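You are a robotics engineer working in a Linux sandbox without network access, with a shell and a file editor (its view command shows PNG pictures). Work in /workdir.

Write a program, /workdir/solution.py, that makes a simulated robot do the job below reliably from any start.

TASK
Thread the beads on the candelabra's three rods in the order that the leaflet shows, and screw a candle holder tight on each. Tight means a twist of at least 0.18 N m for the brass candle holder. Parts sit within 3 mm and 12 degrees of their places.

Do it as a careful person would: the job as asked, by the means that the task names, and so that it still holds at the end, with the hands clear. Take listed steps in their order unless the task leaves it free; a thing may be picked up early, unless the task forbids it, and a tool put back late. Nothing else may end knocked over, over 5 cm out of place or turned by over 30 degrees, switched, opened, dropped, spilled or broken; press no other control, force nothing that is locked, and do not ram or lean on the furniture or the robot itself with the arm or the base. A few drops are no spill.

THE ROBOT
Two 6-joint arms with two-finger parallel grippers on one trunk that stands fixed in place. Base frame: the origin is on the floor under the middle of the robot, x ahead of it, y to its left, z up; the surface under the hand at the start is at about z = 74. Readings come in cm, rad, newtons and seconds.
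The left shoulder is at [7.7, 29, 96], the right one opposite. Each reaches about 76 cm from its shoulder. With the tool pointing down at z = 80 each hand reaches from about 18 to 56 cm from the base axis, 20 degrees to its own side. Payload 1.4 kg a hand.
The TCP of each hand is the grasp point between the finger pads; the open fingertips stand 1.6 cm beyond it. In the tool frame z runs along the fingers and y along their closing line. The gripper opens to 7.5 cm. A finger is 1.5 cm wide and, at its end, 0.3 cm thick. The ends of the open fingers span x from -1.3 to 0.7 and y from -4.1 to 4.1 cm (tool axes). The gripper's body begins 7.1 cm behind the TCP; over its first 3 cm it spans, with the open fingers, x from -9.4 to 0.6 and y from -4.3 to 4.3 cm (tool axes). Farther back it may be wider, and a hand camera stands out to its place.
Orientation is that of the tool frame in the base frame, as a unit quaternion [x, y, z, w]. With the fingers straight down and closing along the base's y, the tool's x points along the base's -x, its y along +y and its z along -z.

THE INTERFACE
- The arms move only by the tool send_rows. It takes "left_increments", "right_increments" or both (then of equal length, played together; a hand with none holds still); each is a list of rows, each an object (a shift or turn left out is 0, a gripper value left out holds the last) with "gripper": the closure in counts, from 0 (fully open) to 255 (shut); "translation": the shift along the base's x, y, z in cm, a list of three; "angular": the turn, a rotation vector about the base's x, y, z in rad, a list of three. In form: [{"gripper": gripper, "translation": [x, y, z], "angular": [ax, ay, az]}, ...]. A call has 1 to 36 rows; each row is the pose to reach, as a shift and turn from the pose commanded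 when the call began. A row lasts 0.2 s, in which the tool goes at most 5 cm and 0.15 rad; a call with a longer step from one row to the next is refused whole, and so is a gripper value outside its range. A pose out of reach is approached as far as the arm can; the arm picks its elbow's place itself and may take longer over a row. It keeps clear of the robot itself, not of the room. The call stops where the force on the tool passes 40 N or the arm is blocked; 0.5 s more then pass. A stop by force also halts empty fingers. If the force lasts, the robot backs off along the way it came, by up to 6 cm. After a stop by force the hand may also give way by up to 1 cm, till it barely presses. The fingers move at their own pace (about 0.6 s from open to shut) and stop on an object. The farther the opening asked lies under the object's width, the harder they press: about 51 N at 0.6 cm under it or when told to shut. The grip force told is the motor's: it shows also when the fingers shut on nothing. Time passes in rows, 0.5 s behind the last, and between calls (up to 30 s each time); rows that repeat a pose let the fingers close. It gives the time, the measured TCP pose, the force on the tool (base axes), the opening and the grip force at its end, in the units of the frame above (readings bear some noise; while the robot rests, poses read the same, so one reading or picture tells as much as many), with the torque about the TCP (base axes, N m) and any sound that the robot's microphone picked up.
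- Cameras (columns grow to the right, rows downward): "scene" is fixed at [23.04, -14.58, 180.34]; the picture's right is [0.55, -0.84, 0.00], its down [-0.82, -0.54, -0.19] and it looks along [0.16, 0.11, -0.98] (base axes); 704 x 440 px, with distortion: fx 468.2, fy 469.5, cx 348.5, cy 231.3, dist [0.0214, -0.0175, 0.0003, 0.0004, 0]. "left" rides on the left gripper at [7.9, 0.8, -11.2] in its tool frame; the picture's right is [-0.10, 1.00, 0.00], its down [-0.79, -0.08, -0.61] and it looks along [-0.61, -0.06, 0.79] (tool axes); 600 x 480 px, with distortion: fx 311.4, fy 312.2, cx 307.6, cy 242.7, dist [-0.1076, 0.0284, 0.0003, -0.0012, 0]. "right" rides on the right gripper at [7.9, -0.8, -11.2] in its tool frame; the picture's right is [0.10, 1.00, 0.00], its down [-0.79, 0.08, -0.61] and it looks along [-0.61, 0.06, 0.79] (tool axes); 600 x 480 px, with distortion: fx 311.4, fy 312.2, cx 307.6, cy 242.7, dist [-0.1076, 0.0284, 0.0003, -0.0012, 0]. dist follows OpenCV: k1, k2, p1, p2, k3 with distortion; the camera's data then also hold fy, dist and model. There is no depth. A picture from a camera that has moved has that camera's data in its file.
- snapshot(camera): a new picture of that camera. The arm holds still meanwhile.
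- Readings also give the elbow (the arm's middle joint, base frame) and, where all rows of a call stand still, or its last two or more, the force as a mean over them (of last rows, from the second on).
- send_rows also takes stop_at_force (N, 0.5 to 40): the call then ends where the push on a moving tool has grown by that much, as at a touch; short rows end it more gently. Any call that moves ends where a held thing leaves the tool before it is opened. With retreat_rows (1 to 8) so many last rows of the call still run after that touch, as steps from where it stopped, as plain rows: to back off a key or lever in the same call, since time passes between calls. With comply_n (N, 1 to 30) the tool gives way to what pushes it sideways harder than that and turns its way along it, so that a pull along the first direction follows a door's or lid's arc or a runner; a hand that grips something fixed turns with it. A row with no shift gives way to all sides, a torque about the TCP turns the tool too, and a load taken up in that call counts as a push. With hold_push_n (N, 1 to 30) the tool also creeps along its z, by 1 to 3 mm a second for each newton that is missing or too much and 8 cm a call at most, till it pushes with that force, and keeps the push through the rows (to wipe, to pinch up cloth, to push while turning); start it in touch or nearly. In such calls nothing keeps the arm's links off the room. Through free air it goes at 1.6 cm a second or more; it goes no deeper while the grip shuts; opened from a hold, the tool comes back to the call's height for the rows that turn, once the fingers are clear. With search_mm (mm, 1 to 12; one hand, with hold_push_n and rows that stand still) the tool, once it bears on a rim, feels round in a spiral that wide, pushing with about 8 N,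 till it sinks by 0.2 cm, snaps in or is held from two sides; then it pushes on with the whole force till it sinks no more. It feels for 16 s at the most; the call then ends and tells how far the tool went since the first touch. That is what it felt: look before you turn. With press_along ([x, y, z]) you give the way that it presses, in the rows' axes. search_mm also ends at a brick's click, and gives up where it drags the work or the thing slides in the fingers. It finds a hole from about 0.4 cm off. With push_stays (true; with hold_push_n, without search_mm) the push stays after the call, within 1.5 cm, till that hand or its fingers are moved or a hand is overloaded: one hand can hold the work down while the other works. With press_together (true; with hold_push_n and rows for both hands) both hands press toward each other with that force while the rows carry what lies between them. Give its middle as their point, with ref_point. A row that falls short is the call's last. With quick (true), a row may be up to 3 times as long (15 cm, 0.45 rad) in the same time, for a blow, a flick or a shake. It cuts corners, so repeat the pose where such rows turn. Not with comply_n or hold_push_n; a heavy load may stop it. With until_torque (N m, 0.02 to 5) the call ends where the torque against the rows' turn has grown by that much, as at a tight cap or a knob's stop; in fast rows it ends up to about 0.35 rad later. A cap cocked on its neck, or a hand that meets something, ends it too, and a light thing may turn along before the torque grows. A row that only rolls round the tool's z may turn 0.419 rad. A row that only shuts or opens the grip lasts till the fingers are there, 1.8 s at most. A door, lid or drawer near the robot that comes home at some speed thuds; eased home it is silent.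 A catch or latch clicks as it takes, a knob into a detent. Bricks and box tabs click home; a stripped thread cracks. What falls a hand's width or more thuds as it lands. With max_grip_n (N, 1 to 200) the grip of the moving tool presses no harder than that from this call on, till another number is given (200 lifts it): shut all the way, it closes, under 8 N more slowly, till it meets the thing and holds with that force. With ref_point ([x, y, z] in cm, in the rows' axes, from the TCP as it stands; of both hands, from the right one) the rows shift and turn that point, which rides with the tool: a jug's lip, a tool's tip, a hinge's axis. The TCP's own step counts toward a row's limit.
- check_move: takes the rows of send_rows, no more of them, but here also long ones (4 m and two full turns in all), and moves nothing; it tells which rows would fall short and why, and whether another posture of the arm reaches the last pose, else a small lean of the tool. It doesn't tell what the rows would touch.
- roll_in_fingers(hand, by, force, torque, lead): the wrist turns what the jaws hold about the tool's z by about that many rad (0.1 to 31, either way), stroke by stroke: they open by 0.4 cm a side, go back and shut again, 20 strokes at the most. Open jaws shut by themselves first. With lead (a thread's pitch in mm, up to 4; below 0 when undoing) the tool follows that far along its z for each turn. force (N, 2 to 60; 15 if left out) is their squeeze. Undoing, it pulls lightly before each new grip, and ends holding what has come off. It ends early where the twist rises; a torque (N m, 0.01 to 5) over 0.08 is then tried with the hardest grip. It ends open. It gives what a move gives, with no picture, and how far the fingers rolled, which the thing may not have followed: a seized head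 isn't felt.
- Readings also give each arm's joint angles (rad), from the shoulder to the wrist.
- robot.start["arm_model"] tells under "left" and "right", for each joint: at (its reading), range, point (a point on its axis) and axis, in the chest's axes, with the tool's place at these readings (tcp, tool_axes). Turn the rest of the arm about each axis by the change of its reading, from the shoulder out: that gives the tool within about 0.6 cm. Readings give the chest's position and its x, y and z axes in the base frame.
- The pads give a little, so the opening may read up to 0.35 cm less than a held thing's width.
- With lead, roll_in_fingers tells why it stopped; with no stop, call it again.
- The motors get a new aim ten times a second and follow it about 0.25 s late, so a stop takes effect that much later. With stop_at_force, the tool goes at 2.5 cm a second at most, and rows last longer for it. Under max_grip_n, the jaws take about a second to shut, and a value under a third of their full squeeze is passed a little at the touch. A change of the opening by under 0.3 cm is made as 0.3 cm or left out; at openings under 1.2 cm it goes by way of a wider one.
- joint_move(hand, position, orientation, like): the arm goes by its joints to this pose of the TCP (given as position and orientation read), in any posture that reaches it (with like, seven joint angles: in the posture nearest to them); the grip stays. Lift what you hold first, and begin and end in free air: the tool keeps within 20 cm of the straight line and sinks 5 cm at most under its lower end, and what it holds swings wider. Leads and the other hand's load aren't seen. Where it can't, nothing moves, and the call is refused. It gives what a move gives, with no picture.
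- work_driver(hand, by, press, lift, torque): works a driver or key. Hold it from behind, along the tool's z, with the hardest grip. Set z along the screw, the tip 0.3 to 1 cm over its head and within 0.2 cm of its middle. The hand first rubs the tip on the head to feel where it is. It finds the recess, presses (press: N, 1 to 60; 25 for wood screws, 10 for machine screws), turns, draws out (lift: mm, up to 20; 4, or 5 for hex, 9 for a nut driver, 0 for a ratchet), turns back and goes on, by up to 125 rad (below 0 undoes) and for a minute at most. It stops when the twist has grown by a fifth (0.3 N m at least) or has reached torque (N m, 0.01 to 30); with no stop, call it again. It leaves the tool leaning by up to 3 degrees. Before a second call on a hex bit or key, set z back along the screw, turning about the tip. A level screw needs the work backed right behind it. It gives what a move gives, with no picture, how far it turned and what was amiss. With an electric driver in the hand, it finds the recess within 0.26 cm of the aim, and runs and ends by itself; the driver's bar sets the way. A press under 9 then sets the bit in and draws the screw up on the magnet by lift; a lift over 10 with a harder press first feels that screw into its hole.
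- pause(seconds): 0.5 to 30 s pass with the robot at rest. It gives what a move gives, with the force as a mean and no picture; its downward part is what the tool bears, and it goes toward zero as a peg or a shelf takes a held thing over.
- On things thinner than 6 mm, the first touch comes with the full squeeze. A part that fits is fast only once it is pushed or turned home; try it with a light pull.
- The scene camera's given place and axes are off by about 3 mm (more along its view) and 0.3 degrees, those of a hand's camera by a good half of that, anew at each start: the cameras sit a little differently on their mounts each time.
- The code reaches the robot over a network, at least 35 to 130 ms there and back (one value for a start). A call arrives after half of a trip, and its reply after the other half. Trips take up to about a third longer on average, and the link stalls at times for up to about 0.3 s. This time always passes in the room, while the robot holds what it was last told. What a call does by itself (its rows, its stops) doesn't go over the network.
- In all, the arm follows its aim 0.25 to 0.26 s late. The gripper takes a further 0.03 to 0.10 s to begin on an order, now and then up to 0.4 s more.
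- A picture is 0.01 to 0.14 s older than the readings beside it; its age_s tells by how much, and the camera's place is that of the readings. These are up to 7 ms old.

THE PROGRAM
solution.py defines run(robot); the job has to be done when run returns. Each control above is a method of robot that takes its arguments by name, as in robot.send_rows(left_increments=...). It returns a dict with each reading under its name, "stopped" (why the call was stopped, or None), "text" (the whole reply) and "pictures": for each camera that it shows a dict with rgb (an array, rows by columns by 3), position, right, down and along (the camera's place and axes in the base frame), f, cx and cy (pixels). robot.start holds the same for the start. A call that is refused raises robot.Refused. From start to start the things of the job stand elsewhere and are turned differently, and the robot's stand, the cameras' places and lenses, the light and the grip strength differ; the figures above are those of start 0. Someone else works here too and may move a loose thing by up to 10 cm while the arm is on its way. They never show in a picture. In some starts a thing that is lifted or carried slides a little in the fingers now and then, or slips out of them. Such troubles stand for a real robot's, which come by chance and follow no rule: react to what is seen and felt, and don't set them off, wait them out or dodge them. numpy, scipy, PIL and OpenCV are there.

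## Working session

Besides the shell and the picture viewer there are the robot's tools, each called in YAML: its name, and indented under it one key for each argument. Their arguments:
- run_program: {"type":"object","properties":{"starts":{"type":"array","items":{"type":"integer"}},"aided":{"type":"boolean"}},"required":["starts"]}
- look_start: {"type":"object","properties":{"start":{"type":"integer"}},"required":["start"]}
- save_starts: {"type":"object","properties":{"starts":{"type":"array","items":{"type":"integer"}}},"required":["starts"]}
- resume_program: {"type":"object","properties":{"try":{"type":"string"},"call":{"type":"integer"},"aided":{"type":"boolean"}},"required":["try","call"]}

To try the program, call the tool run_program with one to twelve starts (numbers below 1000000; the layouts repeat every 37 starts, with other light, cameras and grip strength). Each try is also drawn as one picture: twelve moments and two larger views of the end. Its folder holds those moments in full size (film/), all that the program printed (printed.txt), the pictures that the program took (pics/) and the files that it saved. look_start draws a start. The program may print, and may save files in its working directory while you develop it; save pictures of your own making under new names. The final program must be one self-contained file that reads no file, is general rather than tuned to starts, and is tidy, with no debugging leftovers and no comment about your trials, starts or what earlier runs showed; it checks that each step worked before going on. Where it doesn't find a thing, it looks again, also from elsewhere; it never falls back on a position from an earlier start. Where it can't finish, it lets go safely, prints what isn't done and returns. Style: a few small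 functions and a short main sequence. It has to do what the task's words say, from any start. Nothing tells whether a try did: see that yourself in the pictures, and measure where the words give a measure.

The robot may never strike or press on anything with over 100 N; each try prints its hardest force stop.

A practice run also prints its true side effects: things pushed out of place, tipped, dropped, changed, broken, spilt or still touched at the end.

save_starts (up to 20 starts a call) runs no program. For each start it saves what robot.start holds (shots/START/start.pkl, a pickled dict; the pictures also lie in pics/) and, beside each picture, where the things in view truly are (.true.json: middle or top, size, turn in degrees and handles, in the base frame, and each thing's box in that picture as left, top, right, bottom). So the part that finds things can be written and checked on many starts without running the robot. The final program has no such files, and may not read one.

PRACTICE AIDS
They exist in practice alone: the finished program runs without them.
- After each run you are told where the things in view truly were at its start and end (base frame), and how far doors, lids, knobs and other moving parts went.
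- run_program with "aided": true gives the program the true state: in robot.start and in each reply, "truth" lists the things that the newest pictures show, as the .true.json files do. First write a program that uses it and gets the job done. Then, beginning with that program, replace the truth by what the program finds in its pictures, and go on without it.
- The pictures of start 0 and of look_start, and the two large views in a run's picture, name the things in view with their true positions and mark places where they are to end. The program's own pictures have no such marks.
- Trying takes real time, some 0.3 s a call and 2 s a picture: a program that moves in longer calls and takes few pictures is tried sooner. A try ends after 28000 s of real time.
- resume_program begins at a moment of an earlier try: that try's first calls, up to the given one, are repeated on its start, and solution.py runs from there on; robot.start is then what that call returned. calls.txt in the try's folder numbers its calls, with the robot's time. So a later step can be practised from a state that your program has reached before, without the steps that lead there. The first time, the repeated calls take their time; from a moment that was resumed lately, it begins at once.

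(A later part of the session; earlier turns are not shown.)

```bash
cd /workdir && sed -n 1,520p solution.py
```

```text
"""Thread the beads on the candelabra's rods and screw the candle holders tight.

Lengths are in cm, angles in rad, and places in the robot's base frame.
"""
import contextlib
import copy
import itertools
from operator import itemgetter

import cv2
import numpy as np
from scipy.ndimage import gaussian_filter1d, maximum_filter1d
from scipy.optimize import least_squares
from scipy.spatial.distance import cdist
from scipy.spatial.transform import Rotation

UP = np.array([0.0, 0.0, 1.0])
DEG = np.pi / 180


class Trouble(Exception):
    """A step did not work."""


def norm(v):
    return np.linalg.norm(v, axis=-1)


def unit(v):
    return np.asarray(v, float) / np.maximum(norm(v), 1e-9)[..., None]


def rotation(vector):
    vector = np.array(vector, float)
    return Rotation.from_rotvec(vector.reshape(-1, 3)).as_matrix().reshape(vector.shape + (3,))


def about(axis, angle):
    """Rotation matrices about the x (0), y (1) or z (2) axis."""
    i, j = (axis + 1) % 3, (axis + 2) % 3
    R = np.zeros(np.shape(angle) + (3, 3))
    R[..., axis, axis] = 1
    R[..., i, i] = R[..., j, j] = np.cos(angle)
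    R[..., j, i] = np.sin(angle)
    R[..., i, j] = -R[..., j, i]
    return R


def axes_along(axis):
    """The least rotation that turns the z axis to this direction."""
    return about(2, bearing(axis)) @ about(1, np.arccos(np.clip(axis[..., 2], -1, 1))) @ about(2, -bearing(axis))


def apply(R, v):
    return np.einsum("...ij,...j->...i", R, np.asarray(v, float))


def inverse(R):
    return np.swapaxes(R, -1, -2)


def bearing(v):
    return np.arctan2(v[..., 1], v[..., 0])


def wrap(angle):
    return (angle + np.pi) % (2 * np.pi) - np.pi


# ---------------------------------------------------------------- the arms' geometry

SIDE = {"left": 1, "right": -1}
FINGERS_DOWN = np.diag([-1.0, 1.0, -1.0])
UPPER_ARM, FOREARM, WRIST, HAND = 26.4, np.hypot(24.5, 6.0), 7.4, np.array([4.4, 0.0, 16.63])
ELBOW_SKEW = np.arctan2(6.0, 24.5)
JOINT_RANGE = np.array([[-1.9, 1.9], [-1.2, 1.9], [0.25, 2.55], [-1.42, 1.42], [-1.35, 1.35], [-1.9, 1.9]])
JOINT_STIFFNESS = np.array([8000.0, 8000.0, 8000.0, 1000.0, 1000.0, 1000.0])  # N cm / rad
CAMERA_MOUNT = {"left": ([7.818, 0.600, -11.205], [-0.4966, -0.5476, 1.6016]),
                "right": ([7.834, -0.784, -11.222], [-0.5338, -0.4842, 1.4155])}
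FINGERTIPS = np.array([[0.55, -3.88, 1.3], [0.55, 3.88, 1.3]])
PLAIN_POSTURE = np.array([0.0, 0.5, 1.6, 0.8, 0.0, 0.0])
USUAL_ERRORS = np.array([[0, 0.007, 0, 0, 0, 0, -0.03, 0.04, 0, 0.002, -0.0195, 0, 0, 0.08, 0],  # their means and spreads
                         [0.018, 0.008, 0.008] + [0.05] * 3 + [0.1] * 3 + [0.005, 0.005, 0.018] + [0.2] * 3])


def tool(heading, lean):
    """The tool's axes with the fingers leaning from straight down toward a heading."""
    return about(2, heading) @ about(1, -np.asarray(lean)) @ FINGERS_DOWN


def way_out(R):
    """The direction in which the fingers leave a part: between straight up and back along themselves."""
    return unit(UP - R[..., 2])


class Linkage:
    """An arm's joints: yaw, lift, bend, pitch, sway and roll."""

    def __init__(self, shoulder=(0, 0, 0)):
        self.shoulder = np.array(shoulder, float)

    def links(self, q):
        """Elbow, forearm's end, wrist, wrist axes, TCP and tool axes for joint angles q."""
        yaw, lift, bend, pitch, sway, roll = np.moveaxis(np.asarray(q, float), -1, 0)
        plane = about(2, yaw)
        elbow = self.shoulder + apply(plane, [2.0, 0, 0]) + apply(plane @ about(1, lift), UPPER_ARM * UP)
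        end = elbow + apply(plane @ about(1, lift + bend), FOREARM * UP)
        axes = plane @ about(1, lift + bend + ELBOW_SKEW + pitch - np.pi)
        wrist = end - apply(axes, WRIST * UP)
        R = axes @ about(0, sway) @ about(2, roll) @ FINGERS_DOWN
        return elbow, end, wrist, axes, wrist + apply(R, HAND), R

    def pose(self, q):
        return self.links(q)[4:]

    def joints(self, p, R):
        """Joint angles for tool poses; out of reach the elbow's angle is negative."""
        w = p - apply(R, HAND) - self.shoulder
        yaw = bearing(w)
        M = about(2, -yaw) @ R @ FINGERS_DOWN
        nod, sway = np.arctan2(M[..., 0, 2], M[..., 2, 2]), -np.arcsin(np.clip(M[..., 1, 2], -1, 1))
        out, up = norm(w[..., :2]) - 2.0 + WRIST * np.sin(nod), w[..., 2] + WRIST * np.cos(nod)
        cosine = (out ** 2 + up ** 2 - UPPER_ARM ** 2 - FOREARM ** 2) / (2 * UPPER_ARM * FOREARM)
        bend = np.where(cosine > 1, 1 - cosine, np.arccos(np.clip(cosine, -1, 1)))
        lift = np.arctan2(out, up) - np.arctan2(FOREARM * np.sin(bend), UPPER_ARM + FOREARM * np.cos(bend))
        pitch = nod + np.pi - lift - bend - ELBOW_SKEW
        return np.stack([yaw, lift, bend, pitch, sway, np.arctan2(M[..., 1, 0], M[..., 1, 1])], -1)

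    def balls(self, q, hand):
        """Centres (postures, balls, 3) and radii of the hand's balls, the wrist and the forearm."""
        elbow, end, wrist, axes, p, R = self.links(np.atleast_2d(q))
        arm = [wrist + apply(axes, [6.3, 0, 2.3])] + [end + t * (elbow - end) for t in np.linspace(0, 1, 6)]
        centres = np.concatenate([p[:, None] + hand[:, :3] @ inverse(R), np.stack(arm, 1)], 1)
        return centres, np.r_[hand[:, 3], np.full(len(arm), 4.6)]


def joint_room(q):
    """How far the tightest joint is from the end of its range."""
    return np.minimum(q - JOINT_RANGE[:, 0], JOINT_RANGE[:, 1] - q).min(-1)


def sag(q):
    """How far the joints give under the arm's weight beyond what the motors read."""
    _, lift, bend, pitch, sway, _ = np.moveaxis(np.asarray(q, float), -1, 0)
    nod = lift + bend + ELBOW_SKEW + pitch - np.pi
    hand = -np.sin(nod) * (0.8 + 0.6 * np.cos(sway))
    fore = hand + 5.2 * np.sin(lift + bend)
    torques = [0 * nod, fore + 8.3 * np.sin(lift), fore, hand, -0.6 * np.sin(sway) * np.cos(nod), 0 * nod]
    return np.stack(torques, -1) * [0, 0.0007, 0.001, 0.006, 0.012, 0]


def hand_balls(hand, opening):
    """The gripper and its camera as balls (x, y, z, radius) in the tool's axes."""
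    ribs = [((0.45, 1.25, 0.16), (-0.3, -5.0, 1.0)), ((0.0, 1.33, 0.16), (-2.3, -4.8, 0.9)),
            ((-0.4, 1.42, 0.16), (-4.2, -4.4, 0.8)), ((-5.0, -4.9, 0.8), (-8.8, -5.6, 0.6))]
    x, z, r = np.vstack([np.add(a, np.outer(np.linspace(0, 1, 8) ** 1.5, np.subtract(b, a))) for a, b in ribs]).T
    fingers = [np.c_[x, side * (opening / 2 + r), z, r] for side in (-1, 1)]
    rail = [(x, y, -7.1, 1.5) for x in np.linspace(-7.9, -0.9, 5) for y in np.linspace(-2.8, 2.8, 5)]
    motor = [(-4.4, 0, z, 3.2) for z in (-10.5, -13.0, -16.0)]
    stalk = [(x, 0, -12.4, 0.6) for x in range(-1, 8)] + [(8.8, 0.7 * SIDE[hand], -12.2, 1.55)]
    return np.vstack(fingers + [rail, motor, stalk])


# ---------------------------------------------------------------- obstacles and routes

def box(middle, half, axes=np.eye(3)):
    return np.array(middle, float), axes, np.array(half, float)


class Obstacles:
    """Boxes (middle, axes, half sizes) and balls (x, y, z, radius) that an arm keeps away from."""

    def __init__(self, linkage, boxes, balls):
        self.linkage, self.boxes, self.balls = linkage, boxes, np.reshape(balls, (-1, 4))

    def distance(self, points):
        flat = points.reshape(-1, 3)
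        least = (cdist(flat, self.balls[:, :3]) - self.balls[:, 3]).min(1, initial=50.0)
        for middle, axes, half in self.boxes:
            d = np.abs((flat - middle) @ axes) - half
            least = np.minimum(least, norm(np.maximum(d, 0)) + np.minimum(d.max(1), 0))
        return least.reshape(points.shape[:-1])

    def gap(self, q, balls):
        """The least gap between the arm and the obstacles in each posture; -9 past a joint's range."""
        q = np.asarray(q)
        gaps, valid = np.full(q.shape[:-1], -9.0), joint_room(q) >= 0
        if valid.any():
            centres, radii = self.linkage.balls(q[valid], balls)
            gaps[valid] = (self.distance(centres) - radii).min(1)
        return gaps


def postures_between(a, b, step=3.5, swing=0.12):
    """Postures after a up to b, so close that the tool shifts by step and turns by swing at most."""
    p, R = Linkage().pose(np.linspace(a, b, 9))
    turned = Rotation.from_matrix(R[1:] @ inverse(R[:-1])).magnitude()
    count = int(8 * max(norm(np.diff(p, axis=0)).max() / step, turned.max() / swing)) + 1
    return np.linspace(a, b, count + 1)[1:]


def route(start, goal, obstacles, balls, gap=1.5):
    """Postures to pass on a free way from start to goal, by two detours at most."""
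    start = np.clip(start, *JOINT_RANGE.T)
    ends, end_gaps = obstacles.linkage.pose([start, goal])[0], obstacles.gap([start, goal], balls)

    def free(a, b):
        way = postures_between(a, b, 1.5, 0.08)
        near_ends = (end_gaps - 0.4 + 0.15 * cdist(obstacles.linkage.pose(way)[0], ends)).min(1)
        return (obstacles.gap(way, balls) >= np.minimum(gap, near_ends)).all()

    def effort(a, b):
        return norm((a - b) * [3.0, 3.0, 2.0, 1.5, 1.0, 0.7])

    if free(start, goal):
        return [goal]
    random = np.random.default_rng(0)
    stops = start + random.uniform(0, 1, (600, 1)) * (goal - start)
    stops += random.uniform(0.1, 0.7, (600, 1)) * (random.normal(size=(600, 6)) * 0.7 - [0, 0.7, 0, 0, 0, 0])
    stops = stops[obstacles.gap(stops, balls) > 2.5]
    firsts, lasts = [], []
    for stop in stops[np.argsort(effort(start, stops) + effort(stops, goal))]:
        first, last = free(start, stop), free(stop, goal)
        if first and last:
            return [stop, goal]
        pairs = [(stop, b) for b in lasts[-5:] if first] + [(a, stop) for a in firsts[-5:] if last]
        for a, b in pairs:
            if free(a, b):
                return [a, b, goal]
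        firsts += [stop] * int(first)
        lasts += [stop] * int(last)
    raise Trouble("found no free way for the arm")


# ---------------------------------------------------------------- pictures

def tint(rgb):
    """Red and blue against green, and the green level, all as logarithms."""
    log = np.log(cv2.GaussianBlur(np.float32(rgb), (0, 0), 0.8) + 6)
    return log - log[..., 1:2] * np.float32([1, 0, 1])


def wood_tint(views):
    """The tint of the table's wood in these pictures, which stands for their light and colour cast."""
    t = np.vstack([tint(view.rgb)[:200:3, ::3].reshape(-1, 3) for view in views])
    return np.median(t[(abs(t[:, 0] - 0.2) < 0.15) & (abs(t[:, 2] + 0.33) < 0.17) & (t[:, 1] > np.median(t[:, 1]) - 0.2)], 0)


def colour_margins(t):
    """By how much a tint, taken against the wood's, passes each test of each colour."""
    red, level, blue = np.ascontiguousarray(np.moveaxis(t, -1, 0))
    return {"teal": [(-0.5 - red) / 0.3],
            "purple": [(blue - 0.55) / 0.25, (blue - red - 0.35) / 0.2],
            "pink": [(red - 0.28) / 0.2, (blue - 0.3) / 0.15, (red + 0.35 - blue) / 0.2],
            "gold": [(0.14 * np.minimum(level, 0.3) - 0.19 - blue) / 0.15],
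            "pale": [(blue - 0.085) / 0.08, (level + 0.6) / 0.3, (0.2 - abs(red + 0.07)) / 0.1],
            "marble": [(blue - 0.085) / 0.08, (level + 0.3) / 0.3, (0.2 - abs(red + 0.07)) / 0.1],
            "felt": [(blue - 0.06) / 0.08, (-0.55 - level) / 0.3, (0.15 - abs(red - 0.08)) / 0.08]}


def fingertips(views):
    """Directions to the ends of the open fingers, which are dark in every picture of a camera."""
    brightest = np.max([cv2.GaussianBlur(np.float32(view.rgb[..., 1]), (0, 0), 0.7) for view in views], 0)
    tips = []
    for left in (195, 360):
        crop = cv2.resize(brightest[175:235, left:left + 60], None, fx=4, fy=4)
        _, labels, stats, _ = cv2.connectedComponentsWithStats(np.uint8(crop < np.percentile(crop, [3, 50]).mean()))
        rows, columns = np.nonzero(labels == 1 + stats[1:, cv2.CC_STAT_AREA].argmax())
        top = rows < rows.min() + 12
        tips.append([left + (columns[top].mean() - 1.5) / 4, 175 + (rows[top].mean() - 1.5) / 4])
    return views[0].sight_lines(tips)


def sample(image, pixels):
    """The image at pixel places; 0 outside it."""
    flat = np.float32(pixels).reshape(-1, pixels.shape[-2], 2)
    return np.float32(cv2.remap(image, flat, None, cv2.INTER_LINEAR)).reshape(pixels.shape[:-1] + image.shape[2:])


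class View:
    """A picture from a hand's camera, with the joint readings at which it was taken."""

    def __init__(self, arm, picture):
        self.arm, self.rgb, self.maps = arm, np.ascontiguousarray(picture["rgb"], np.uint8), {}
        self.opening = arm.opening
        self.focal = np.array([picture["f"], picture["fy"]])
        self.centre = np.array([picture["cx"], picture["cy"]])
        self.lens = np.array(picture["dist"], float)
        axes = Rotation.from_matrix(np.transpose([picture[k] for k in ("right", "down", "along")])).as_matrix()
        place, turn = CAMERA_MOUNT[arm.hand]
        R = axes @ rotation(turn).T
        self.reading = arm.linkage.joints(picture["position"] - R @ place, R)
        self.place()

    def place(self):
        self.p, self.R = self.arm.camera(self.arm.corrected(self.reading))

    def like(self, colour):
        """How much each pixel looks like a colour: 0 to 255."""
        if not self.maps:
            margins = colour_margins(tint(self.rgb) - self.arm.wood)
            self.maps = {name: np.uint8(255 * np.clip(0.5 + np.min(margins[name], 0), 0, 1)) for name in margins}
        return self.maps[colour]

    def project(self, points):
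        local = (points - self.p) @ self.R
        xy = local[..., :2] / np.maximum(local[..., 2:], 0.01)
        r2 = np.minimum((xy ** 2).sum(-1, keepdims=True), 4.0)
        k1, k2, p1, p2 = self.lens[:4]
        skew = 2 * xy * (xy @ [p2, p1])[..., None] + r2 * [p2, p1]
        return (xy * (1 + k1 * r2 + k2 * r2 ** 2) + skew) * self.focal + self.centre

    def sight_lines(self, pixels):
        """Directions in the camera's own axes."""
        xy = ((np.reshape(pixels, (-1, 2)) - self.centre) / self.focal)[:, None]
        xy = cv2.undistortPointsIter(xy, np.eye(3), self.lens, None, None, (3, 30, 1e-9))[:, 0]
        return unit(np.c_[xy, np.ones(len(xy))])

    def shows(self, points):
        """Whether points lie in the picture and are not behind the gripper."""
        u, v = np.moveaxis(self.project(points), -1, 0)
        aside = abs(u - 308) - 11 * self.opening
        return (abs(u - 300) < 295) & (v > 4) & (v < np.where(aside < -12, 330, 188 + 0.8 * np.maximum(aside - 15, 0)))

    def in_hand(self):
        """The same picture for a part between the fingers, in the tool's axes. There a pearl may have any shade."""
        anywhere = np.full_like(self.like("pale"), 255)
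        view = copy.copy(self)
        view.maps = dict(self.maps, pale=anywhere)
        (view.p, view.R), view.opening = self.arm.mount, 20.0
        return view


# ---------------------------------------------------------------- the parts and their outlines

def ball_profile(radius, half):
    angles = np.linspace(-1, 1, 13) * np.arcsin(half / radius)
    return np.c_[radius * np.cos(angles), radius * np.sin(angles)]


def turned(profile):
    """Points on a convex solid, from the (radius, height) pairs of its side."""
    r, h = np.transpose(profile)[..., None]
    around = np.linspace(0, 2 * np.pi, 48, endpoint=False)
    return np.stack([r * np.cos(around), r * np.sin(around), h + 0 * around], -1).reshape(-1, 3)


class Kind:
    """A sort of part: its colour, its convex pieces round the z axis, and its size in pictures."""

    def __init__(self, name, colour, size, *profiles):
        self.name, self.colour, self.size = name, colour, size
        self.pieces = [turned(profile) for profile in profiles]
        self.points = np.vstack(self.pieces)
        self.bottom, self.top = self.points[:, 2].min(), self.points[:, 2].max()
        self.radius, self.width = self.points[:, 0].max(), 2 * self.pieces[-1][:, 0].max()
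        self.side = np.vstack(profiles)
        self.bulk = norm(self.side).max()

    def reach(self, cosine):
        """How far the part reaches in a direction at this cosine to its axis."""
        cosine = np.asarray(cosine)[..., None]
        return (self.side[:, 0] * np.sqrt(np.maximum(1 - cosine ** 2, 0)) + self.side[:, 1] * cosine).max(-1)

    def tilt(self, axis):
        """How far an axis is from upright; either end of a bead may be up."""
        return np.arccos(np.clip(axis[..., 2] if self is HOLDER else abs(axis[..., 2]), -1, 1))


BARREL = np.linspace(-1, 1, 9)
TEAL = Kind("teal bead", "teal", 1.6, ball_profile(1.6, 1.5))
PEARL = Kind("pearl", "pale", 1.17, ball_profile(1.2, 1.07))
PURPLE = Kind("purple bead", "purple", 1.1, np.c_[1.0 - 0.32 * BARREL ** 2, 1.3 * BARREL])
PINK = Kind("pink bead", "pink", 1.22, [(0.75, -0.9), (1.3, -0.33), (1.3, 0.33), (0.75, 0.9)])
GOLD = Kind("gold spacer", "gold", 0.92, [(0.8, -0.55), (0.95, -0.4), (0.95, 0.4), (0.8, 0.55)])
HOLDER = Kind("candle holder", "gold", 2.1, [(1.02, -2.0), (1.02, -0.85)],
              [(1.02, -0.85), (2.0, -0.5), (2.0, -0.35)], [(1.3, -0.4), (1.3, 1.8)])
KINDS = [TEAL, PEARL, PURPLE, PINK, GOLD, HOLDER]
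LEFT, MIDDLE, RIGHT = range(3)
LEAFLET = [(GOLD, [LEFT, MIDDLE, RIGHT]), (TEAL, [LEFT, RIGHT]), (PURPLE, [MIDDLE]),
           (PINK, [LEFT, RIGHT]), (PEARL, [LEFT, MIDDLE, RIGHT]), (TEAL, [MIDDLE]),
           (PURPLE, [LEFT, RIGHT]), (PEARL, [MIDDLE]), (PINK, [MIDDLE]), (GOLD, [MIDDLE]),
           (HOLDER, [LEFT, RIGHT, MIDDLE])]
STEPS = [(kind, rod) for kind, rods in LEAFLET for rod in rods]
TABLE, MAT, MARBLE = 74.0, 75.1, 77.1
COMPASS = about(2, np.linspace(0, 2 * np.pi, 16, endpoint=False))[:, :, 0]
AXES = np.vstack([about(2, np.linspace(0, 2 * np.pi, int(50 * np.sin(tilt)) + 1, endpoint=False)) @ about(1, tilt) @ UP
                  for tilt in np.linspace(0, np.pi, 25)])  # directions all round, the upright one first


def patches(like):
    mask = cv2.morphologyEx(np.uint8(like > 127), cv2.MORPH_CLOSE, np.ones((3, 3)))
    found = cv2.findContours(cv2.morphologyEx(mask, cv2.MORPH_OPEN, np.ones((3, 3))), cv2.RETR_EXTERNAL, cv2.CHAIN_APPROX_NONE)[0]
    return [rim[:, 0] for rim in found if 15 < cv2.contourArea(rim) < 20000 and (rim > 1).all() and (rim < [598, 401]).all()]


def halves(rim):
    """The two ends of a patch, which may be two parts that touch."""
    spokes = rim - rim.mean(0)
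    along = spokes @ np.linalg.eigh(spokes.T @ spokes)[1][:, 1]
    return rim[along < 0], rim[along >= 0]


def readings_of(view, colour, rim):
    """What part a patch may be: kind, direction in the camera's axes, angular radius and reach all round."""
    hull = cv2.convexHull(rim)[:, 0]
    if not 25 < cv2.contourArea(hull) < cv2.contourArea(rim) / 0.6:
        return []
    lines = view.sight_lines(hull + 0.5 * unit(hull - hull.mean(0)))
    axes = axes_along(unit(lines.mean(0)))
    flat = np.float32((lines @ axes)[:, :2] / (lines @ axes)[:, 2:])
    m, (_, sides, _) = cv2.moments(1000 * flat), cv2.minAreaRect(flat)
    middle = np.array([m["m10"], m["m01"]]) / m["m00"] / 1000
    line, reach = axes @ unit([*middle, 1]), ((flat - middle) @ COMPASS[:, :2].T).max(0)
    radius, drop = np.sqrt(m["m00"] / np.pi) / 1000, -(view.R @ line)[2]
    if drop < 0.1 or max(sides) > 2.1 * min(sides):
        return []
    size = radius * (view.p[2] - MAT - 0.8) / drop
    return [(kind, line, radius, reach) for kind in KINDS if kind.colour == colour and 0.68 < size / kind.size < 1.35]


def blobs(view):
    for colour in sorted({kind.colour for kind in KINDS}):
        for rim in patches(view.like(colour)):
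            whole = readings_of(view, colour, rim)
            ends = [] if whole else [readings_of(view, colour, half) for half in halves(rim)]
            yield from whole + sum(ends, []) * all(ends)


class Sightings:
    """The blobs of several pictures, and the things that they belong to."""

    def __init__(self, views):
        self.views = views
        rows = [(i, KINDS.index(kind), *blob) for i, view in enumerate(views) for kind, *blob in blobs(view)]
        if not rows:
            raise Trouble("saw no parts")
        self.view, self.kind, self.line, self.radius, self.reach = map(np.array, zip(*rows))

    def rays(self):
        eyes, axes = np.array([v.p for v in self.views]), np.array([v.R for v in self.views])
        return eyes[self.view], apply(axes[self.view], self.line)

    def votes(self, height, slack):
        """If each blob in turn shows a part at this height: how well every blob agrees with that."""
        eyes, rays = self.rays()
        places = eyes + rays * ((height - eyes[:, 2]) / rays[:, 2])[:, None]
        distances = cdist(places, eyes)
        cosines = (places @ rays.T - (eyes * rays).sum(1)) / distances
        size = self.radius * distances / np.array([kind.size for kind in KINDS])[self.kind]
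        alike = (self.kind[:, None] == self.kind) & (abs(np.log(size)) < 0.3 + 2 * slack)
        return np.float32(np.clip(1 - 2 * (1 - cosines) / slack ** 2, 0, 1) * alike)

    def groups(self, slack, least):
        """Sets of blobs, one from a picture at most, whose rays meet within an angle of slack, and where."""
        eyes, rays = self.rays()
        votes = np.vstack([self.votes(height, slack) for height in np.arange(TABLE + 0.5, MARBLE + 2, 20 * slack)])
        source = np.arange(len(votes)) % len(rays)
        groups = []
        while votes.any():
            best = votes[votes.sum(1).argmax()].copy()
            members = [max(np.flatnonzero(self.view == i), key=best.__getitem__) for i in np.unique(self.view[best > 0])]
            votes[:, members] = votes[np.isin(source, members)] = 0
            if len(members) >= least:
                groups.append((np.array(members), meeting_points(eyes[members], rays[members], np.zeros(len(members), int))[0]))
        return groups

    def kind_of(self, group):
        return KINDS[self.kind[group[0]]]

    def shape_match(self, blob, place):
        """For each of the AXES: how well the part's outline fits a blob, and where its middle then is."""
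        view, kind = self.views[self.view[blob]], KINDS[self.kind[blob]]
        axes, distance = view.R @ axes_along(self.line[blob]), norm(place - view.p)
        excess = self.reach[blob] * distance - kind.reach(AXES @ axes @ COMPASS.T)
        shift = excess @ COMPASS / 8
        rest = excess - shift @ COMPASS.T - 0.7 * excess.mean(1, keepdims=True)
        return -np.log((rest ** 2).mean(1) + 0.04 ** 2), view.p + (shift + distance * UP) @ axes.T


def meeting_points(eyes, rays, group, height=76.0, pull=1e-6):
    """Where the rays of each group come closest, drawn slightly toward a height."""
    across = (np.eye(3) - rays[:, :, None] * rays[:, None]) * (rays[:, 2] / (eyes[:, 2] - TABLE))[:, None, None] ** 2
    A, b = np.zeros((group.max() + 1, 3, 3)) + np.diag(pull * UP), np.zeros((group.max() + 1, 3)) + height * pull * UP
    np.add.at(A, group, across)
    np.add.at(b, group, apply(across, eyes))
    return np.linalg.solve(A, b[..., None])[..., 0]


def calibrate(arms, seen, slacks, board=None):
    """Fit the arms' errors so that the rays to each bead meet, at the height at which it lies."""
    usual, spread = np.tile(USUAL_ERRORS, 2)
    errors = np.concatenate([arm.errors for arm in arms])
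    readings = np.array([view.reading for view in seen.views])[seen.view]
    owner = np.array([arms.index(view.arm) for view in seen.views])[seen.view]
    tips = [fingertips([view for view in seen.views if view.arm is arm]) for arm in arms]

    def misses(x, rows, group, heights, leeway, noise):
        eyes, rays = np.zeros((2, len(rows), 3))
        for i, arm in enumerate(arms):
            arm.set_errors(x.reshape(2, -1)[i])
            own = owner[rows] == i
            eyes[own], axes = arm.camera(arm.corrected(readings[rows[own]]))
            rays[own] = apply(axes, seen.line[rows[own]])
        points = meeting_points(eyes, rays, group)
        r = np.r_[(unit(points[group] - eyes) - rays).ravel() / noise, (points[:, 2] - heights) / leeway,
                  np.ravel([arm.tip_lines() - seen_at for arm, seen_at in zip(arms, tips)]) / 0.001]
        return np.r_[np.sign(r) * np.sqrt(2 * np.log1p(r ** 2 / 2)), (x - usual) / spread]

    for slack in slacks:
        found = [(group, place) for group, place in seen.groups(slack, 3)
                 if seen.kind_of(group) not in (PEARL, HOLDER) and abs(place[2] - 76) < 2 + 20 * slack]
        if len(found) < 6:
            raise Trouble("saw too few beads to calibrate the arms")
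        groups, points = zip(*found)
        heights = np.array([seen.kind_of(g).top for g in groups]) + (board.level(np.array(points)) if board else MAT - 0.2)
        terms = (np.concatenate(groups), np.repeat(np.arange(len(groups)), [len(g) for g in groups]),
                 heights, 0.1 if board else 0.6, max(slack / 5, 0.0025))
        errors = least_squares(misses, errors, x_scale=spread, max_nfev=12, args=terms).x
        misses(errors, *terms)
```

```bash
cd /workdir && sed -n 520,1050p solution.py
```

```text
        misses(errors, *terms)
        for view in seen.views:
            view.place()


# ---------------------------------------------------------------- fitting outlines to pictures

class Outline:
    """The rim of a convex piece as a camera sees it."""

    def __init__(self, view, points, colour):
        self.eye, self.colour = view.p, colour
        self.axes = axes_along(unit(points.mean(0) - view.p))
        hull = cv2.convexHull(np.float32(self.flat(points)), returnPoints=False)[:, 0]
        corners = points[np.r_[hull, hull[0]]]
        self.corners = self.flat(corners)
        lengths = np.r_[0, np.cumsum(norm(np.diff(self.corners, axis=0)))]
        stations = np.arange(1, lengths[-1], 2.5)
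        self.points, ahead = (np.transpose([np.interp(s, lengths, c) for c in corners.T]) for s in (stations, stations + 0.5))
        self.normals = unit(view.project(ahead) - view.project(self.points)) @ [[0, -1], [1, 0]]

    def flat(self, points):
        local = (points - self.eye) @ self.axes
        return 310 * local[:, :2] / np.maximum(local[:, 2:], 0.01)

    def covers(self, points, margin=2.0):
        normals = unit(np.diff(self.corners, axis=0)) @ [[0, -1], [1, 0]]
        return (self.flat(points) @ normals.T - (self.corners[:-1] * normals).sum(1)).max(1) < margin


def edge_profiles(view, colour, pixels, normals, reach):
    """In half-pixel steps along each normal: the picture's slope, and its clearness as that colour's rim."""
    places = pixels[:, None] + np.arange(-reach - 2.5, reach + 2.6, 0.5)[:, None] * normals[:, None]
    slope = norm(gaussian_filter1d(sample(view.rgb, places), 1.4, axis=1, order=1))[:, 5:-5] / np.exp(view.arm.wood[1])
    like = sample(view.like(colour), places) / 255
    return slope, slope / 0.025 * np.clip(0.3 + like[:, :-10] - 0.7 * like[:, 10:], 0.03, 1)


def nearest_edges(slope, clearness):
    """The offset in pixels of the likeliest edge in each profile, and how clear it is: 0 to 1."""
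    before, at, after = slope[:, :-2], slope[:, 1:-1], slope[:, 2:]
    steps = (np.arange(at.shape[1]) - at.shape[1] // 2) / 2
    clearness = clearness[:, 1:-1] * (at >= before) * (at > after)
    best = np.arange(len(at)), (np.sqrt(clearness) * (1.6 - abs(steps) / steps[-1])).argmax(1)
    offsets = steps + np.clip(0.25 * (after - before) / np.maximum(2 * at - before - after, 1e-6), -0.25, 0.25)
    return offsets[best], np.minimum(clearness[best], 1)


def common_shift(normals, clearness):
    """The shift in the picture that puts most of an outline on edges, as offsets along its normals."""
    reach = clearness.shape[1] // 4
    shifts = np.mgrid[-reach:reach + 1, -reach:reach + 1].reshape(2, -1).T
    offsets = shifts[norm(shifts) <= reach] @ normals.T
    votes = np.sqrt(np.minimum(clearness, 3))[np.arange(len(normals)), np.int32(2 * (offsets + reach) + 0.5)].sum(1)
    return offsets[(votes * (1 - 0.15 * (offsets ** 2).max(1) / reach ** 2)).argmax()], np.ones(len(normals))


class Body:
    """Convex pieces, as (points, colour), at a pose p, R with the covariance of its shift and turn."""

    def __init__(self, pieces, p, R, spread):
        self.pieces, self.p, self.R = pieces, np.array(p, float), R
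        self.cov = np.diag(np.square(spread))

    def doubt(self, shift, turn):
        """Allow for a further shift and turn of unknown direction."""
        self.cov = self.cov + np.diag(np.r_[shift * np.ones(3), turn * np.ones(3)] ** 2)

    def outlines(self, view):
        return [Outline(view, self.p + points @ self.R.T, colour) for points, colour in self.pieces]

    def rim(self, view, reach, hiding):
        """Points and normals of the outline in plain sight, and the edge profiles across them."""
        outlines, found = self.outlines(view), []
        for outline in outlines:
            free = view.shows(outline.points)
            for other in outlines + list(hiding):
                if other is not outline and other.colour != "marble":
                    free &= ~other.covers(outline.points)
            if free.any():
                points, normals = outline.points[free], outline.normals[free]
                found.append((points, normals, *edge_profiles(view, outline.colour, view.project(points), normals, reach)))
        return [np.concatenate(column) for column in zip(*found)]

    def fit(self, view, least, search=12, hiding=()):
        """Take the pose that a picture shows, and tell what share of the outline then lies on clear edges.

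        Under the least share the pose stays as it was, and the answer is 0.
        """
        near, far = copy.copy(self), copy.copy(self)
        best, share = near, near.draw_to_edges(view, 4, hiding)
        if share < 0.8:
            best, share = max((best, share), (far, far.draw_to_edges(view, search, hiding) - 0.05), key=itemgetter(1))
        if share < least:
            return 0.0
        self.p, self.R, self.cov = best.p, best.R, best.cov
        return share

    def draw_to_edges(self, view, search, hiding):
        before, moved = np.linalg.inv(self.cov), np.zeros(6)
        for stage, reach in enumerate((search, 5, 3, 2.5)):
            found = self.rim(view, reach, hiding)
            if not found or len(found[0]) < 10:
                return 0.0
            points, normals, slope, clearness = found
            offsets, clearness = nearest_edges(slope, clearness) if stage else common_shift(normals, clearness)
            pull = ((view.project(points + 0.01 * np.eye(3)[:, None]) - view.project(points)) * normals).sum(-1).T / 0.01
            J, step = np.c_[pull, np.cross(points - self.p, pull)], np.zeros(6)
            for width in np.geomspace(reach, reach / 3, 5):
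                weights = clearness / (1 + ((offsets - J @ step) / width) ** 2) ** 2
                knowledge = before + J.T * weights @ J
                step = np.linalg.solve(knowledge, J.T @ (weights * offsets) - before @ moved)
            moved += step
            self.p, self.R = self.p + step[:3], rotation(step[3:]) @ self.R
        self.cov = np.linalg.inv(knowledge)
        return np.mean(clearness * (abs(offsets - J @ step) < 1))


class Part(Body):
    def __init__(self, kind, p, axis):
        super().__init__([(piece, kind.colour) for piece in kind.pieces], p, axes_along(axis), [0.25] * 3 + [0.04] * 3)
        self.kind = kind

    @property
    def axis(self):
        return self.R[:, 2]

    @property
    def upright(self):
        return self.kind.tilt(self.axis) < 14 * DEG

    def moved(self, p, R):
        """The part in other axes, or carried to another pose."""
        part, turn = copy.copy(self), np.kron(np.eye(2), R)
        part.p, part.R, part.cov = p + R @ self.p, R @ self.R, turn @ self.cov @ turn.T
        return part

    def centre_in_fingers(self):
        """In the tool's axes: the pads hold a part midway between them, and square to them."""
        if abs(self.axis[1]) < 0.7 and self.kind not in (TEAL, PEARL):
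            self.R = axes_along(unit(self.axis * [1, 0, 1]))
        free = np.array([1, 0, 1, 1, 1, 1])
        self.p, self.cov = self.p * free[:3], self.cov * np.outer(free, free) + np.diag(1 - free) * 0.03 ** 2

    def hole_contrast(self, view):
        """For each of the AXES: how much darker the picture is where a bead's hole would be than round it."""
        facing = AXES @ unit(view.p - self.p)
        ends = AXES * np.sign(facing)[:, None]
        rings = apply(axes_along(ends)[:, None], np.vstack([0.2 * COMPASS[::2], 0.56 * COMPASS[::2]]))
        levels = np.log(sample(view.rgb, view.project((self.p + self.kind.top * ends)[:, None] + rings)).sum(-1) + 20)
        contrast = np.percentile(levels[:, 8:], 25, axis=1) - levels[:, :8].mean(1)
        return np.clip(contrast, -0.3, 0.7) * (abs(facing) > 0.25) * (self.kind is not HOLDER)


def examine(seen, group, place, level):
    """The part that a group of blobs shows, and how well its outline agrees with the pictures."""
    kind = seen.kind_of(group)
    group = sorted(group, key=lambda blob: norm(seen.views[seen.view[blob]].p - place))[:6]
    views = [seen.views[i] for i in seen.view[group]]
    eyes = np.array([view.p for view in views])
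    weights = 1 / np.maximum(norm(eyes - place), 20)
    matches, middles = map(np.array, zip(*[seen.shape_match(blob, place) for blob in group]))

    def fitted(index):
        guesses = [Part(kind, middle, AXES[index]) for middle in middles[:, index]]
        return np.median([guess.draw_to_edges(view, 7, ()) for guess, view in zip(guesses, views)]), guesses

    agreement, guesses = fitted((weights @ matches).argmax())
    axis = AXES[(weights @ (matches + [3 * guess.hole_contrast(view) for guess, view in zip(guesses, views)])).argmax()]
    if agreement < 0.7 and fitted(0)[0] > agreement + 0.08:
        (agreement, guesses), axis = fitted(0), UP
    axis = UP if kind.tilt(axis) < 19 * DEG else axis
    rays = unit([guess.p for guess in guesses] - eyes)
    place = meeting_points(eyes, rays, np.zeros(len(rays), int), level + kind.reach(-axis[2]), 2e-3)[0]
    place[2] = level + kind.reach(-axis[2])
    return Part(kind, place, axis), agreement


# ---------------------------------------------------------------- the board, the candelabra and the leaflet

CELL = 0.5
PLAN = np.stack(np.meshgrid(np.arange(5, 100, CELL), np.arange(-75, 75, CELL), 0, indexing="ij"), -1)[:, :, 0]


def plan_view(views, colour, height):
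    """How much each cell of a level plane looks like a colour in the pictures that show it."""
    points = PLAN + height * UP
    weights = np.array([view.shows(points) for view in views])
    likes = np.array([sample(view.like(colour), view.project(points)) / 255 for view in views])
    return np.float32((weights * likes).sum(0) / (weights.sum(0) + 0.3))


def best_rectangle(plan, half, yaws, rim_behind=2.0):
    """Middle, yaw and contrast of the rectangle that stands out most from its rim."""
    span = np.arange(-int((norm(half) + 3) / CELL), int((norm(half) + 3) / CELL) + 1) * CELL
    cells = np.stack(np.meshgrid(span, span, indexing="ij"), -1)

    def best_at(yaw):
        x, y = np.moveaxis(cells @ about(2, yaw)[:2, :2], -1, 0)
        outside = np.maximum(abs(x) - half[0], abs(y) - half[1])
        inner = np.clip(0.5 - outside / CELL, 0, 1) * (outside > -3)
        rim = np.clip(0.5 + outside / CELL, 0, 1) * (outside < 2) * (x < half[0] + rim_behind)
        contrast = cv2.filter2D(plan, -1, inner / inner.sum() - rim / rim.sum(), borderType=cv2.BORDER_CONSTANT)
        return PLAN.reshape(-1, 3)[contrast.argmax(), :2], yaw, contrast.max()

    yaw = max(map(best_at, yaws), key=lambda found: found[2])[1]
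    return max(map(best_at, yaw + np.linspace(-3, 3, 9) * DEG), key=lambda found: found[2])


class Board:
    """The felt board. Its x axis points away from the robot, to where the leaflet stands."""

    HALF = np.array([14.5, 35.0])

    def __init__(self, views):
        middle, yaw, contrast = best_rectangle(plan_view(views, "felt", MAT), self.HALF - 0.6, np.arange(-40, 41, 4) * DEG)
        self.middle, self.axes = np.r_[middle, 0], about(2, yaw)
        paper = plan_view(views, "pale", TABLE) * (abs(self.local(PLAN)[..., 0] - self.HALF[0] - 8) < 10)
        strip, turn, clearness = best_rectangle(paper, np.array([1.5, 21.0]), yaw + np.arange(-12, 13, 4) * DEG, 0)
        if min(contrast, clearness) < 0.3:
            raise Trouble("did not find the board and the leaflet")
        slope = about(2, turn) @ about(1, 25 * DEG)
        self.ground = [box([50, 0, TABLE - 20], [100, 100, 20]), box(self.middle + (MAT - 5) * UP, [*self.HALF, 5], self.axes)]
        self.furniture = [box([*strip, TABLE] + slope @ [3.5, 0, 14], [5, 21.5, 17], slope),
                          box(self.middle + self.axes @ [50, 0, TABLE], [20, 90, 9], self.axes),
                          box(self.middle + self.axes @ [0, -78, TABLE], [90, 20, 90], self.axes)]

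    def local(self, points):
        return (points - self.middle) @ self.axes

    def outside(self, points):
        return (abs(self.local(points)[..., :2]) - self.HALF).max(-1)

    def level(self, points):
        """The height of the surface under points."""
        return np.where(self.outside(points) < 0.3, MAT, TABLE)


class Stand(Body):
    """The candelabra with the parts that are on its rods. Its y axis runs along the marble's top."""

    HALF = np.array([4.19, 11.5])
    TIPS = np.array([[0, 7.8, 11.5], [0, 0, 14.7], [0, -7.8, 11.5]])
    SPREAD = [0.4, 0.4, 0.2, 0.007, 0.007, 0.025]

    def __init__(self):
        self.stacks = [[], [], []]
        super().__init__([], [0, 0, MARBLE], np.eye(3), self.SPREAD)
        self.build()

    def build(self):
        around = about(2, (np.arange(48) + 0.5) * np.pi / 24)[:, :, 0]
        self.pieces = [(np.sign(around) * [*(self.HALF - 2.7), 0] + 2.7 * around, "marble")]
        for rod, (tip, stack) in enumerate(zip(self.TIPS, self.stacks)):
            self.pieces += [(piece + middle, kind.colour) for kind, middle in stack for piece in kind.pieces]
            if self.filled(rod) < tip[2]:
                bare = [(0.285, self.filled(rod) - tip[2]), (0.285, -0.7), (0.26, -0.06), (0.2, 0)]
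                self.pieces.append((turned(bare) + tip, "gold"))

    def filled(self, rod):
        return max([middle[2] + kind.top for kind, middle in self.stacks[rod]], default=0.15)

    def seat(self, rod, kind):
        """Where the middle of the next part on a rod comes to lie; a candle holder sits on the thread's start."""
        foot = self.TIPS[rod, 2] - 0.5 if kind is HOLDER else self.filled(rod)
        return self.TIPS[rod] * [1, 1, 0] + (foot - kind.bottom) * UP

    def add(self, rod, kind):
        self.stacks[rod].append((kind, self.seat(rod, kind)))
        self.build()

    def screwed_down(self, rod):
        self.stacks[rod][-1] = HOLDER, self.seat(rod, HOLDER) - 0.4 * UP
        self.build()

    def keep(self, rod, count):
        del self.stacks[rod][count:]
        self.build()

    def tip(self, rod):
        return self.p + self.R @ self.TIPS[rod]

    def rest(self, middle=None, yaw=None):
        """Take it to stand level, at a place known only roughly."""
        self.p = np.r_[self.p[:2] if middle is None else middle, MARBLE]
        self.R = about(2, bearing(self.R[:, 0]) if yaw is None else yaw)
        self.cov = np.diag(np.square(self.SPREAD))

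    def find(self, views, board):
        marble = plan_view(views, "pale", MARBLE) * (board.outside(PLAN) < 3)
        middle, yaw, contrast = best_rectangle(marble, self.HALF, bearing(self.R[:, 0]) + np.arange(-90, 90, 6) * DEG)
        if contrast < 0.35:
            raise Trouble("did not find the candelabra")
        self.rest(middle, yaw)

    def outside(self, points):
        return (abs(((points - self.p) @ self.R)[..., :2]) - self.HALF).max(-1)

    def boxes(self, rods):
        marble = [box(self.p - UP, [*(self.HALF - 2.7 + 2.85 * spoke[:2]), 1], self.R) for spoke in COMPASS[1:4]]
        return marble + [box(self.tip(rod) - 7.5 * UP, [0.3, 0.3, 7.5]) for rod in rods]

    def balls(self, rods):
        return [(*(self.p + self.R @ middle), kind.bulk) for rod in rods for kind, middle in self.stacks[rod]]

    def next_on(self, rod, kind):
        return Part(kind, self.p + self.R @ self.seat(rod, kind), UP)

    def shows_next(self, view, rod, kind):
        """Whether a picture shows a further part on a rod more clearly than the bare rod."""
        hiding = [Outline(view, self.p + (middle + placed.points) @ self.R.T, placed.colour)
                  for other, stack in enumerate(self.stacks) if other != rod for placed, middle in stack]
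        section = self.seat(rod, kind) + turned([(0.285, kind.bottom + 0.1), (0.285, kind.top)])
        bare = Body([(section, "gold")], self.p, self.R, [0.1] * 3 + [0.002] * 3)
        return self.next_on(rod, kind).fit(view, 0.58, 5, hiding) > bare.draw_to_edges(view, 3, hiding)

    def topmost(self, rod):
        kind, middle = self.stacks[rod][-1]
        return Part(kind, self.p + self.R @ middle, UP)


# ---------------------------------------------------------------- driving an arm

class Arm:
    """One arm, driven by its true joint angles.

    Its errors are six joint offsets, the TCP's shift in a plain posture, the shoulder's tilt and the
    camera's shift on its mount.
    """

    def __init__(self, robot, hand):
        self.robot, self.hand, self.wood, self.held = robot, hand, None, None
        self.linkage = Linkage([6.0, 30.0 * SIDE[hand], 96.0])
        self.parked = self.linkage.joints(np.array([24, 30.0 * SIDE[hand], 99]), tool(0, 0.2))
        self.set_errors(USUAL_ERRORS[0])
        self.read(robot.start)
        self.aim = self.reading

    def set_errors(self, errors):
        self.errors, self.shift = errors, np.zeros(3)
        self.shift = errors[6:9] + self.linkage.pose(PLAIN_POSTURE)[0] - self.linkage.pose(self.corrected(PLAIN_POSTURE))[0]

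    @property
    def q(self):
        return self.corrected(self.reading)

    @property
    def pose(self):
        return self.linkage.pose(self.q)

    def corrected(self, reading):
        """The true joint angles at a reading. Near full stretch the joints make only a part of the tilt and shift."""
        q = reading + self.errors[:6] + sag(reading + self.errors[:6])
        (p, R), tilt = self.linkage.pose(q), self.errors[9:12] / 1000
        nearby = p + np.cross(tilt, p - self.linkage.shoulder) + self.shift / 1000, rotation(tilt) @ R
        change = 1000 * (self.linkage.joints(*nearby) - q)
        return q + change / np.maximum(abs(change).max(-1, keepdims=True) / 0.14, 1)

    def reading_at(self, q):
        reading = np.array(q)
        for _ in range(10):
            reading += 0.8 * (q - self.corrected(reading))
        return reading

    @property
    def mount(self):
        place, turn = CAMERA_MOUNT[self.hand]
        return place + self.errors[12:], rotation(turn)

    def camera(self, q):
        (p, R), (place, axes) = self.linkage.pose(q), self.mount
        return p + apply(R, place), R @ axes

    def tip_lines(self):
        place, axes = self.mount
        return unit(FINGERTIPS - place) @ axes

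    def read(self, reply):
        R = Rotation.from_quat(reply[self.hand + "_orientation"]).as_matrix()
        self.reading = self.linkage.joints(np.array(reply[self.hand + "_position"]), R)
        self.opening, self.squeeze = reply[self.hand + "_gripper_width"], reply[self.hand + "_grasp_force"]
        self.reply = reply

    def view(self):
        return View(self, self.robot.snapshot(camera=self.hand)["pictures"][self.hand])

    def send(self, postures, opening=None, **options):
        """Command true postures, one to a row if the step allows. Tells whether a torque stop ended the move."""
        aims = self.reading_at(postures)
        aims = np.vstack([postures_between(a, b, 4.8, 0.145) for a, b in zip([self.aim, *aims], aims)])
        for begin in range(0, len(aims), 36):
            batch = aims[begin:begin + 36]
            (p0, R0), (p, R) = self.linkage.pose(self.aim), self.linkage.pose(batch)
            rows = [{"translation": shift.tolist(), "angular": turn.tolist()}
                    for shift, turn in zip(p - p0, Rotation.from_matrix(R @ R0.T).as_rotvec())]
            if opening is not None:
                rows[0]["gripper"] = int(round(255 * (1 - np.clip(opening / 7.5, 0, 1))))
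            try:
                self.read(self.robot.send_rows(**{self.hand + "_increments": rows}, **options))
            except self.robot.Refused as refusal:
                raise Trouble(f"a move of the {self.hand} arm was refused: {refusal}") from None
            stopped = self.reply["stopped"] or next((key for key in self.reply if "out of reach" in key), None)
            self.aim = self.reading if stopped else batch[-1]
            if stopped and "until_torque" in options and "torque" in stopped:
                return True
            if stopped:
                raise Trouble(f"the {self.hand} arm stopped: {stopped}")
        return False

    def go(self, stops, step=3.5, **options):
        stops = [self.corrected(self.aim)] + list(stops)
        self.send(np.vstack([postures_between(a, b, step) for a, b in zip(stops, stops[1:])]), **options)

    def joints(self, p, R):
        q = self.linkage.joints(p, R)
        if joint_room(q).min() < -0.08:
            raise Trouble(f"a pose is out of the {self.hand} arm's reach")
        return q

    def slide(self, p, R, step=1.5):
        """Go straight to a pose; the command keeps the lead that friction and load now ask of it."""
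        start = self.pose[0]
        way = self.joints(np.linspace(start, p, int(norm(p - start) / 2) + 2)[1:], R)
        self.go(way + self.corrected(self.aim) - self.q, step)

    def settle(self, p, R, within=0.12, tries=4):
        for _ in range(tries):
            if norm(self.pose[0] - p) > within:
                self.slide(p, R)

    def withdraw(self):
        p, R = self.pose
        self.slide(p + 4 * way_out(R), R)

    def feel_down(self, p, R, depth):
        """Sink in short steps to a depth under p, or until the tool presses lightly. Tells how deep it got."""
        for _ in range(int((self.pose[0][2] - p[2] + depth + 1.8) / 0.3)):
            if p[2] - self.pose[0][2] < depth:
                self.slide(np.r_[p[:2], self.pose[0][2] - 0.3], R)
        return p[2] - self.pose[0][2]

    def swing(self, pivot, p, R, angles, push=0.0, **options):
        """Turn a pose about the upright through a pivot, one angle to a row, pushing down with a force."""
        turns = about(2, angles)
        q = self.joints(pivot + apply(turns, p - pivot), turns @ R)
        levers = (self.linkage.pose(q[:, None] + 1e-4 * np.eye(6))[0] - self.linkage.pose(q[:, None])[0])[..., 2] / 1e-4
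        return self.send(q - push * levers / JOINT_STIFFNESS, **options)

    def grip(self, opening):
        self.send([self.corrected(self.aim)] * (1 if opening else 2), opening)

    def balls(self, opening=None):
        """The hand as balls, with the part that it holds."""
        balls = hand_balls(self.hand, opening or self.opening)
        return np.vstack([balls, [*self.held.p, self.held.kind.bulk]]) if self.held else balls


# ---------------------------------------------------------------- the workplace and how it is surveyed

LOOKOUTS = [(28, 100, 5, 0.1, 0.4), (34, 100, 32, 0, -0.1), (36, 102, 28, -0.45, 0.05),
            (26, 99, 5, -0.45, -0.85), (32, 99, 8, -0.9, -0.5), (38, 100, 35, -0.85, -0.65)]  # reach, z, lean, yaw, heading
TRUNK = box([4.15, 0, 82.5], [12.65, 43.7, 3.6])


class Workplace:
    """The arms, and all that they have seen."""

    def __init__(self, robot):
        self.arms = [Arm(robot, hand) for hand in SIDE]
        self.board, self.stand, self.parts = None, Stand(), []
        self.calibrated, self.surveys = False, 0
        self.random = np.random.default_rng(0)
        self.attempt, self.failures = None, []  # the tool pose being tried, and those at which something went wrong
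        self.suspect, self.inspected = None, []  # a part that may have moved, and the places seen from nearby
        self.lost = self.offered = False  # whether a new survey is due, and a part was held over its rod

    def things(self, arm, but=None):
        """What an arm keeps clear of, apart from the table, the board and one part or rod."""
        other = self.arms[1 - self.arms.index(arm)]
        centres, radii = other.linkage.balls(other.parked, hand_balls(other.hand, 7.5)[::4])
        balls = [*np.c_[centres[0], radii + 5], *[(*arm.linkage.shoulder[:2], z, 6.5) for z in (88, 93, 98)]]
        balls += [(*part.p, part.kind.bulk) for part in self.parts if part is not but]
        if not self.board:
            return Obstacles(arm.linkage, [TRUNK], balls)
        rods = [rod for rod in range(3) if rod != but]
        return Obstacles(arm.linkage, [TRUNK] + self.board.furniture + self.stand.boxes(rods), balls + self.stand.balls(rods))

    def ground(self, arm, balls=()):
        return Obstacles(arm.linkage, self.board.ground if self.board else [], balls)

    def obstacles(self, arm):
        things = self.things(arm)
        things.boxes += self.ground(arm).boxes
        return things

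    def travel(self, arm, q, opening=None):
        """Take an arm to a posture by a free way, with the other arm parked."""
        for other in self.arms:
            if other is not arm:
                self.park(other)
        self.move(arm, q, opening)

    def move(self, arm, q, opening=None):
        balls = arm.balls(max(arm.opening, opening or 0))
        arm.go(route(arm.q, q, self.obstacles(arm), balls, 2.5), opening=opening)

    def park(self, arm):
        if norm(arm.q - arm.parked) > 0.1:
            self.move(arm, arm.parked)

    def pictures(self, arm, postures):
        """A picture from each posture, taken in a handy order."""
        views, postures = [], list(postures)
        while postures:
            self.travel(arm, postures.pop(norm(postures - arm.q).argmin()), None if arm.held else 7.5)
            views.append(arm.view())
        return views

    def overview(self, arm):
        reach, z, lean, yaw, heading = np.transpose(LOOKOUTS) * [[1], [1], [DEG], [SIDE[arm.hand]], [SIDE[arm.hand]]]
        p = arm.linkage.shoulder * [1, 1, 0] + np.c_[reach * np.cos(yaw), reach * np.sin(yaw), z]
        return self.pictures(arm, arm.linkage.joints(p, tool(heading, lean)))

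    def viewpoints(self, arm, targets, count=1500):
        """Free postures from which the camera has a clear view of one of the targets."""
        targets = np.array(targets)[self.random.integers(len(targets), size=count)]
        R = tool(bearing(targets - arm.linkage.shoulder) + self.random.uniform(-1.2, 1.2, count),
                 self.random.uniform(-25, 45, count) * DEG)
        place, axes = arm.mount
        sight = apply(R, axes @ unit([0, -0.42, 1])) * self.random.uniform(17, 28, (count, 1))
        q = arm.linkage.joints(targets - sight - apply(R, place), R)
```

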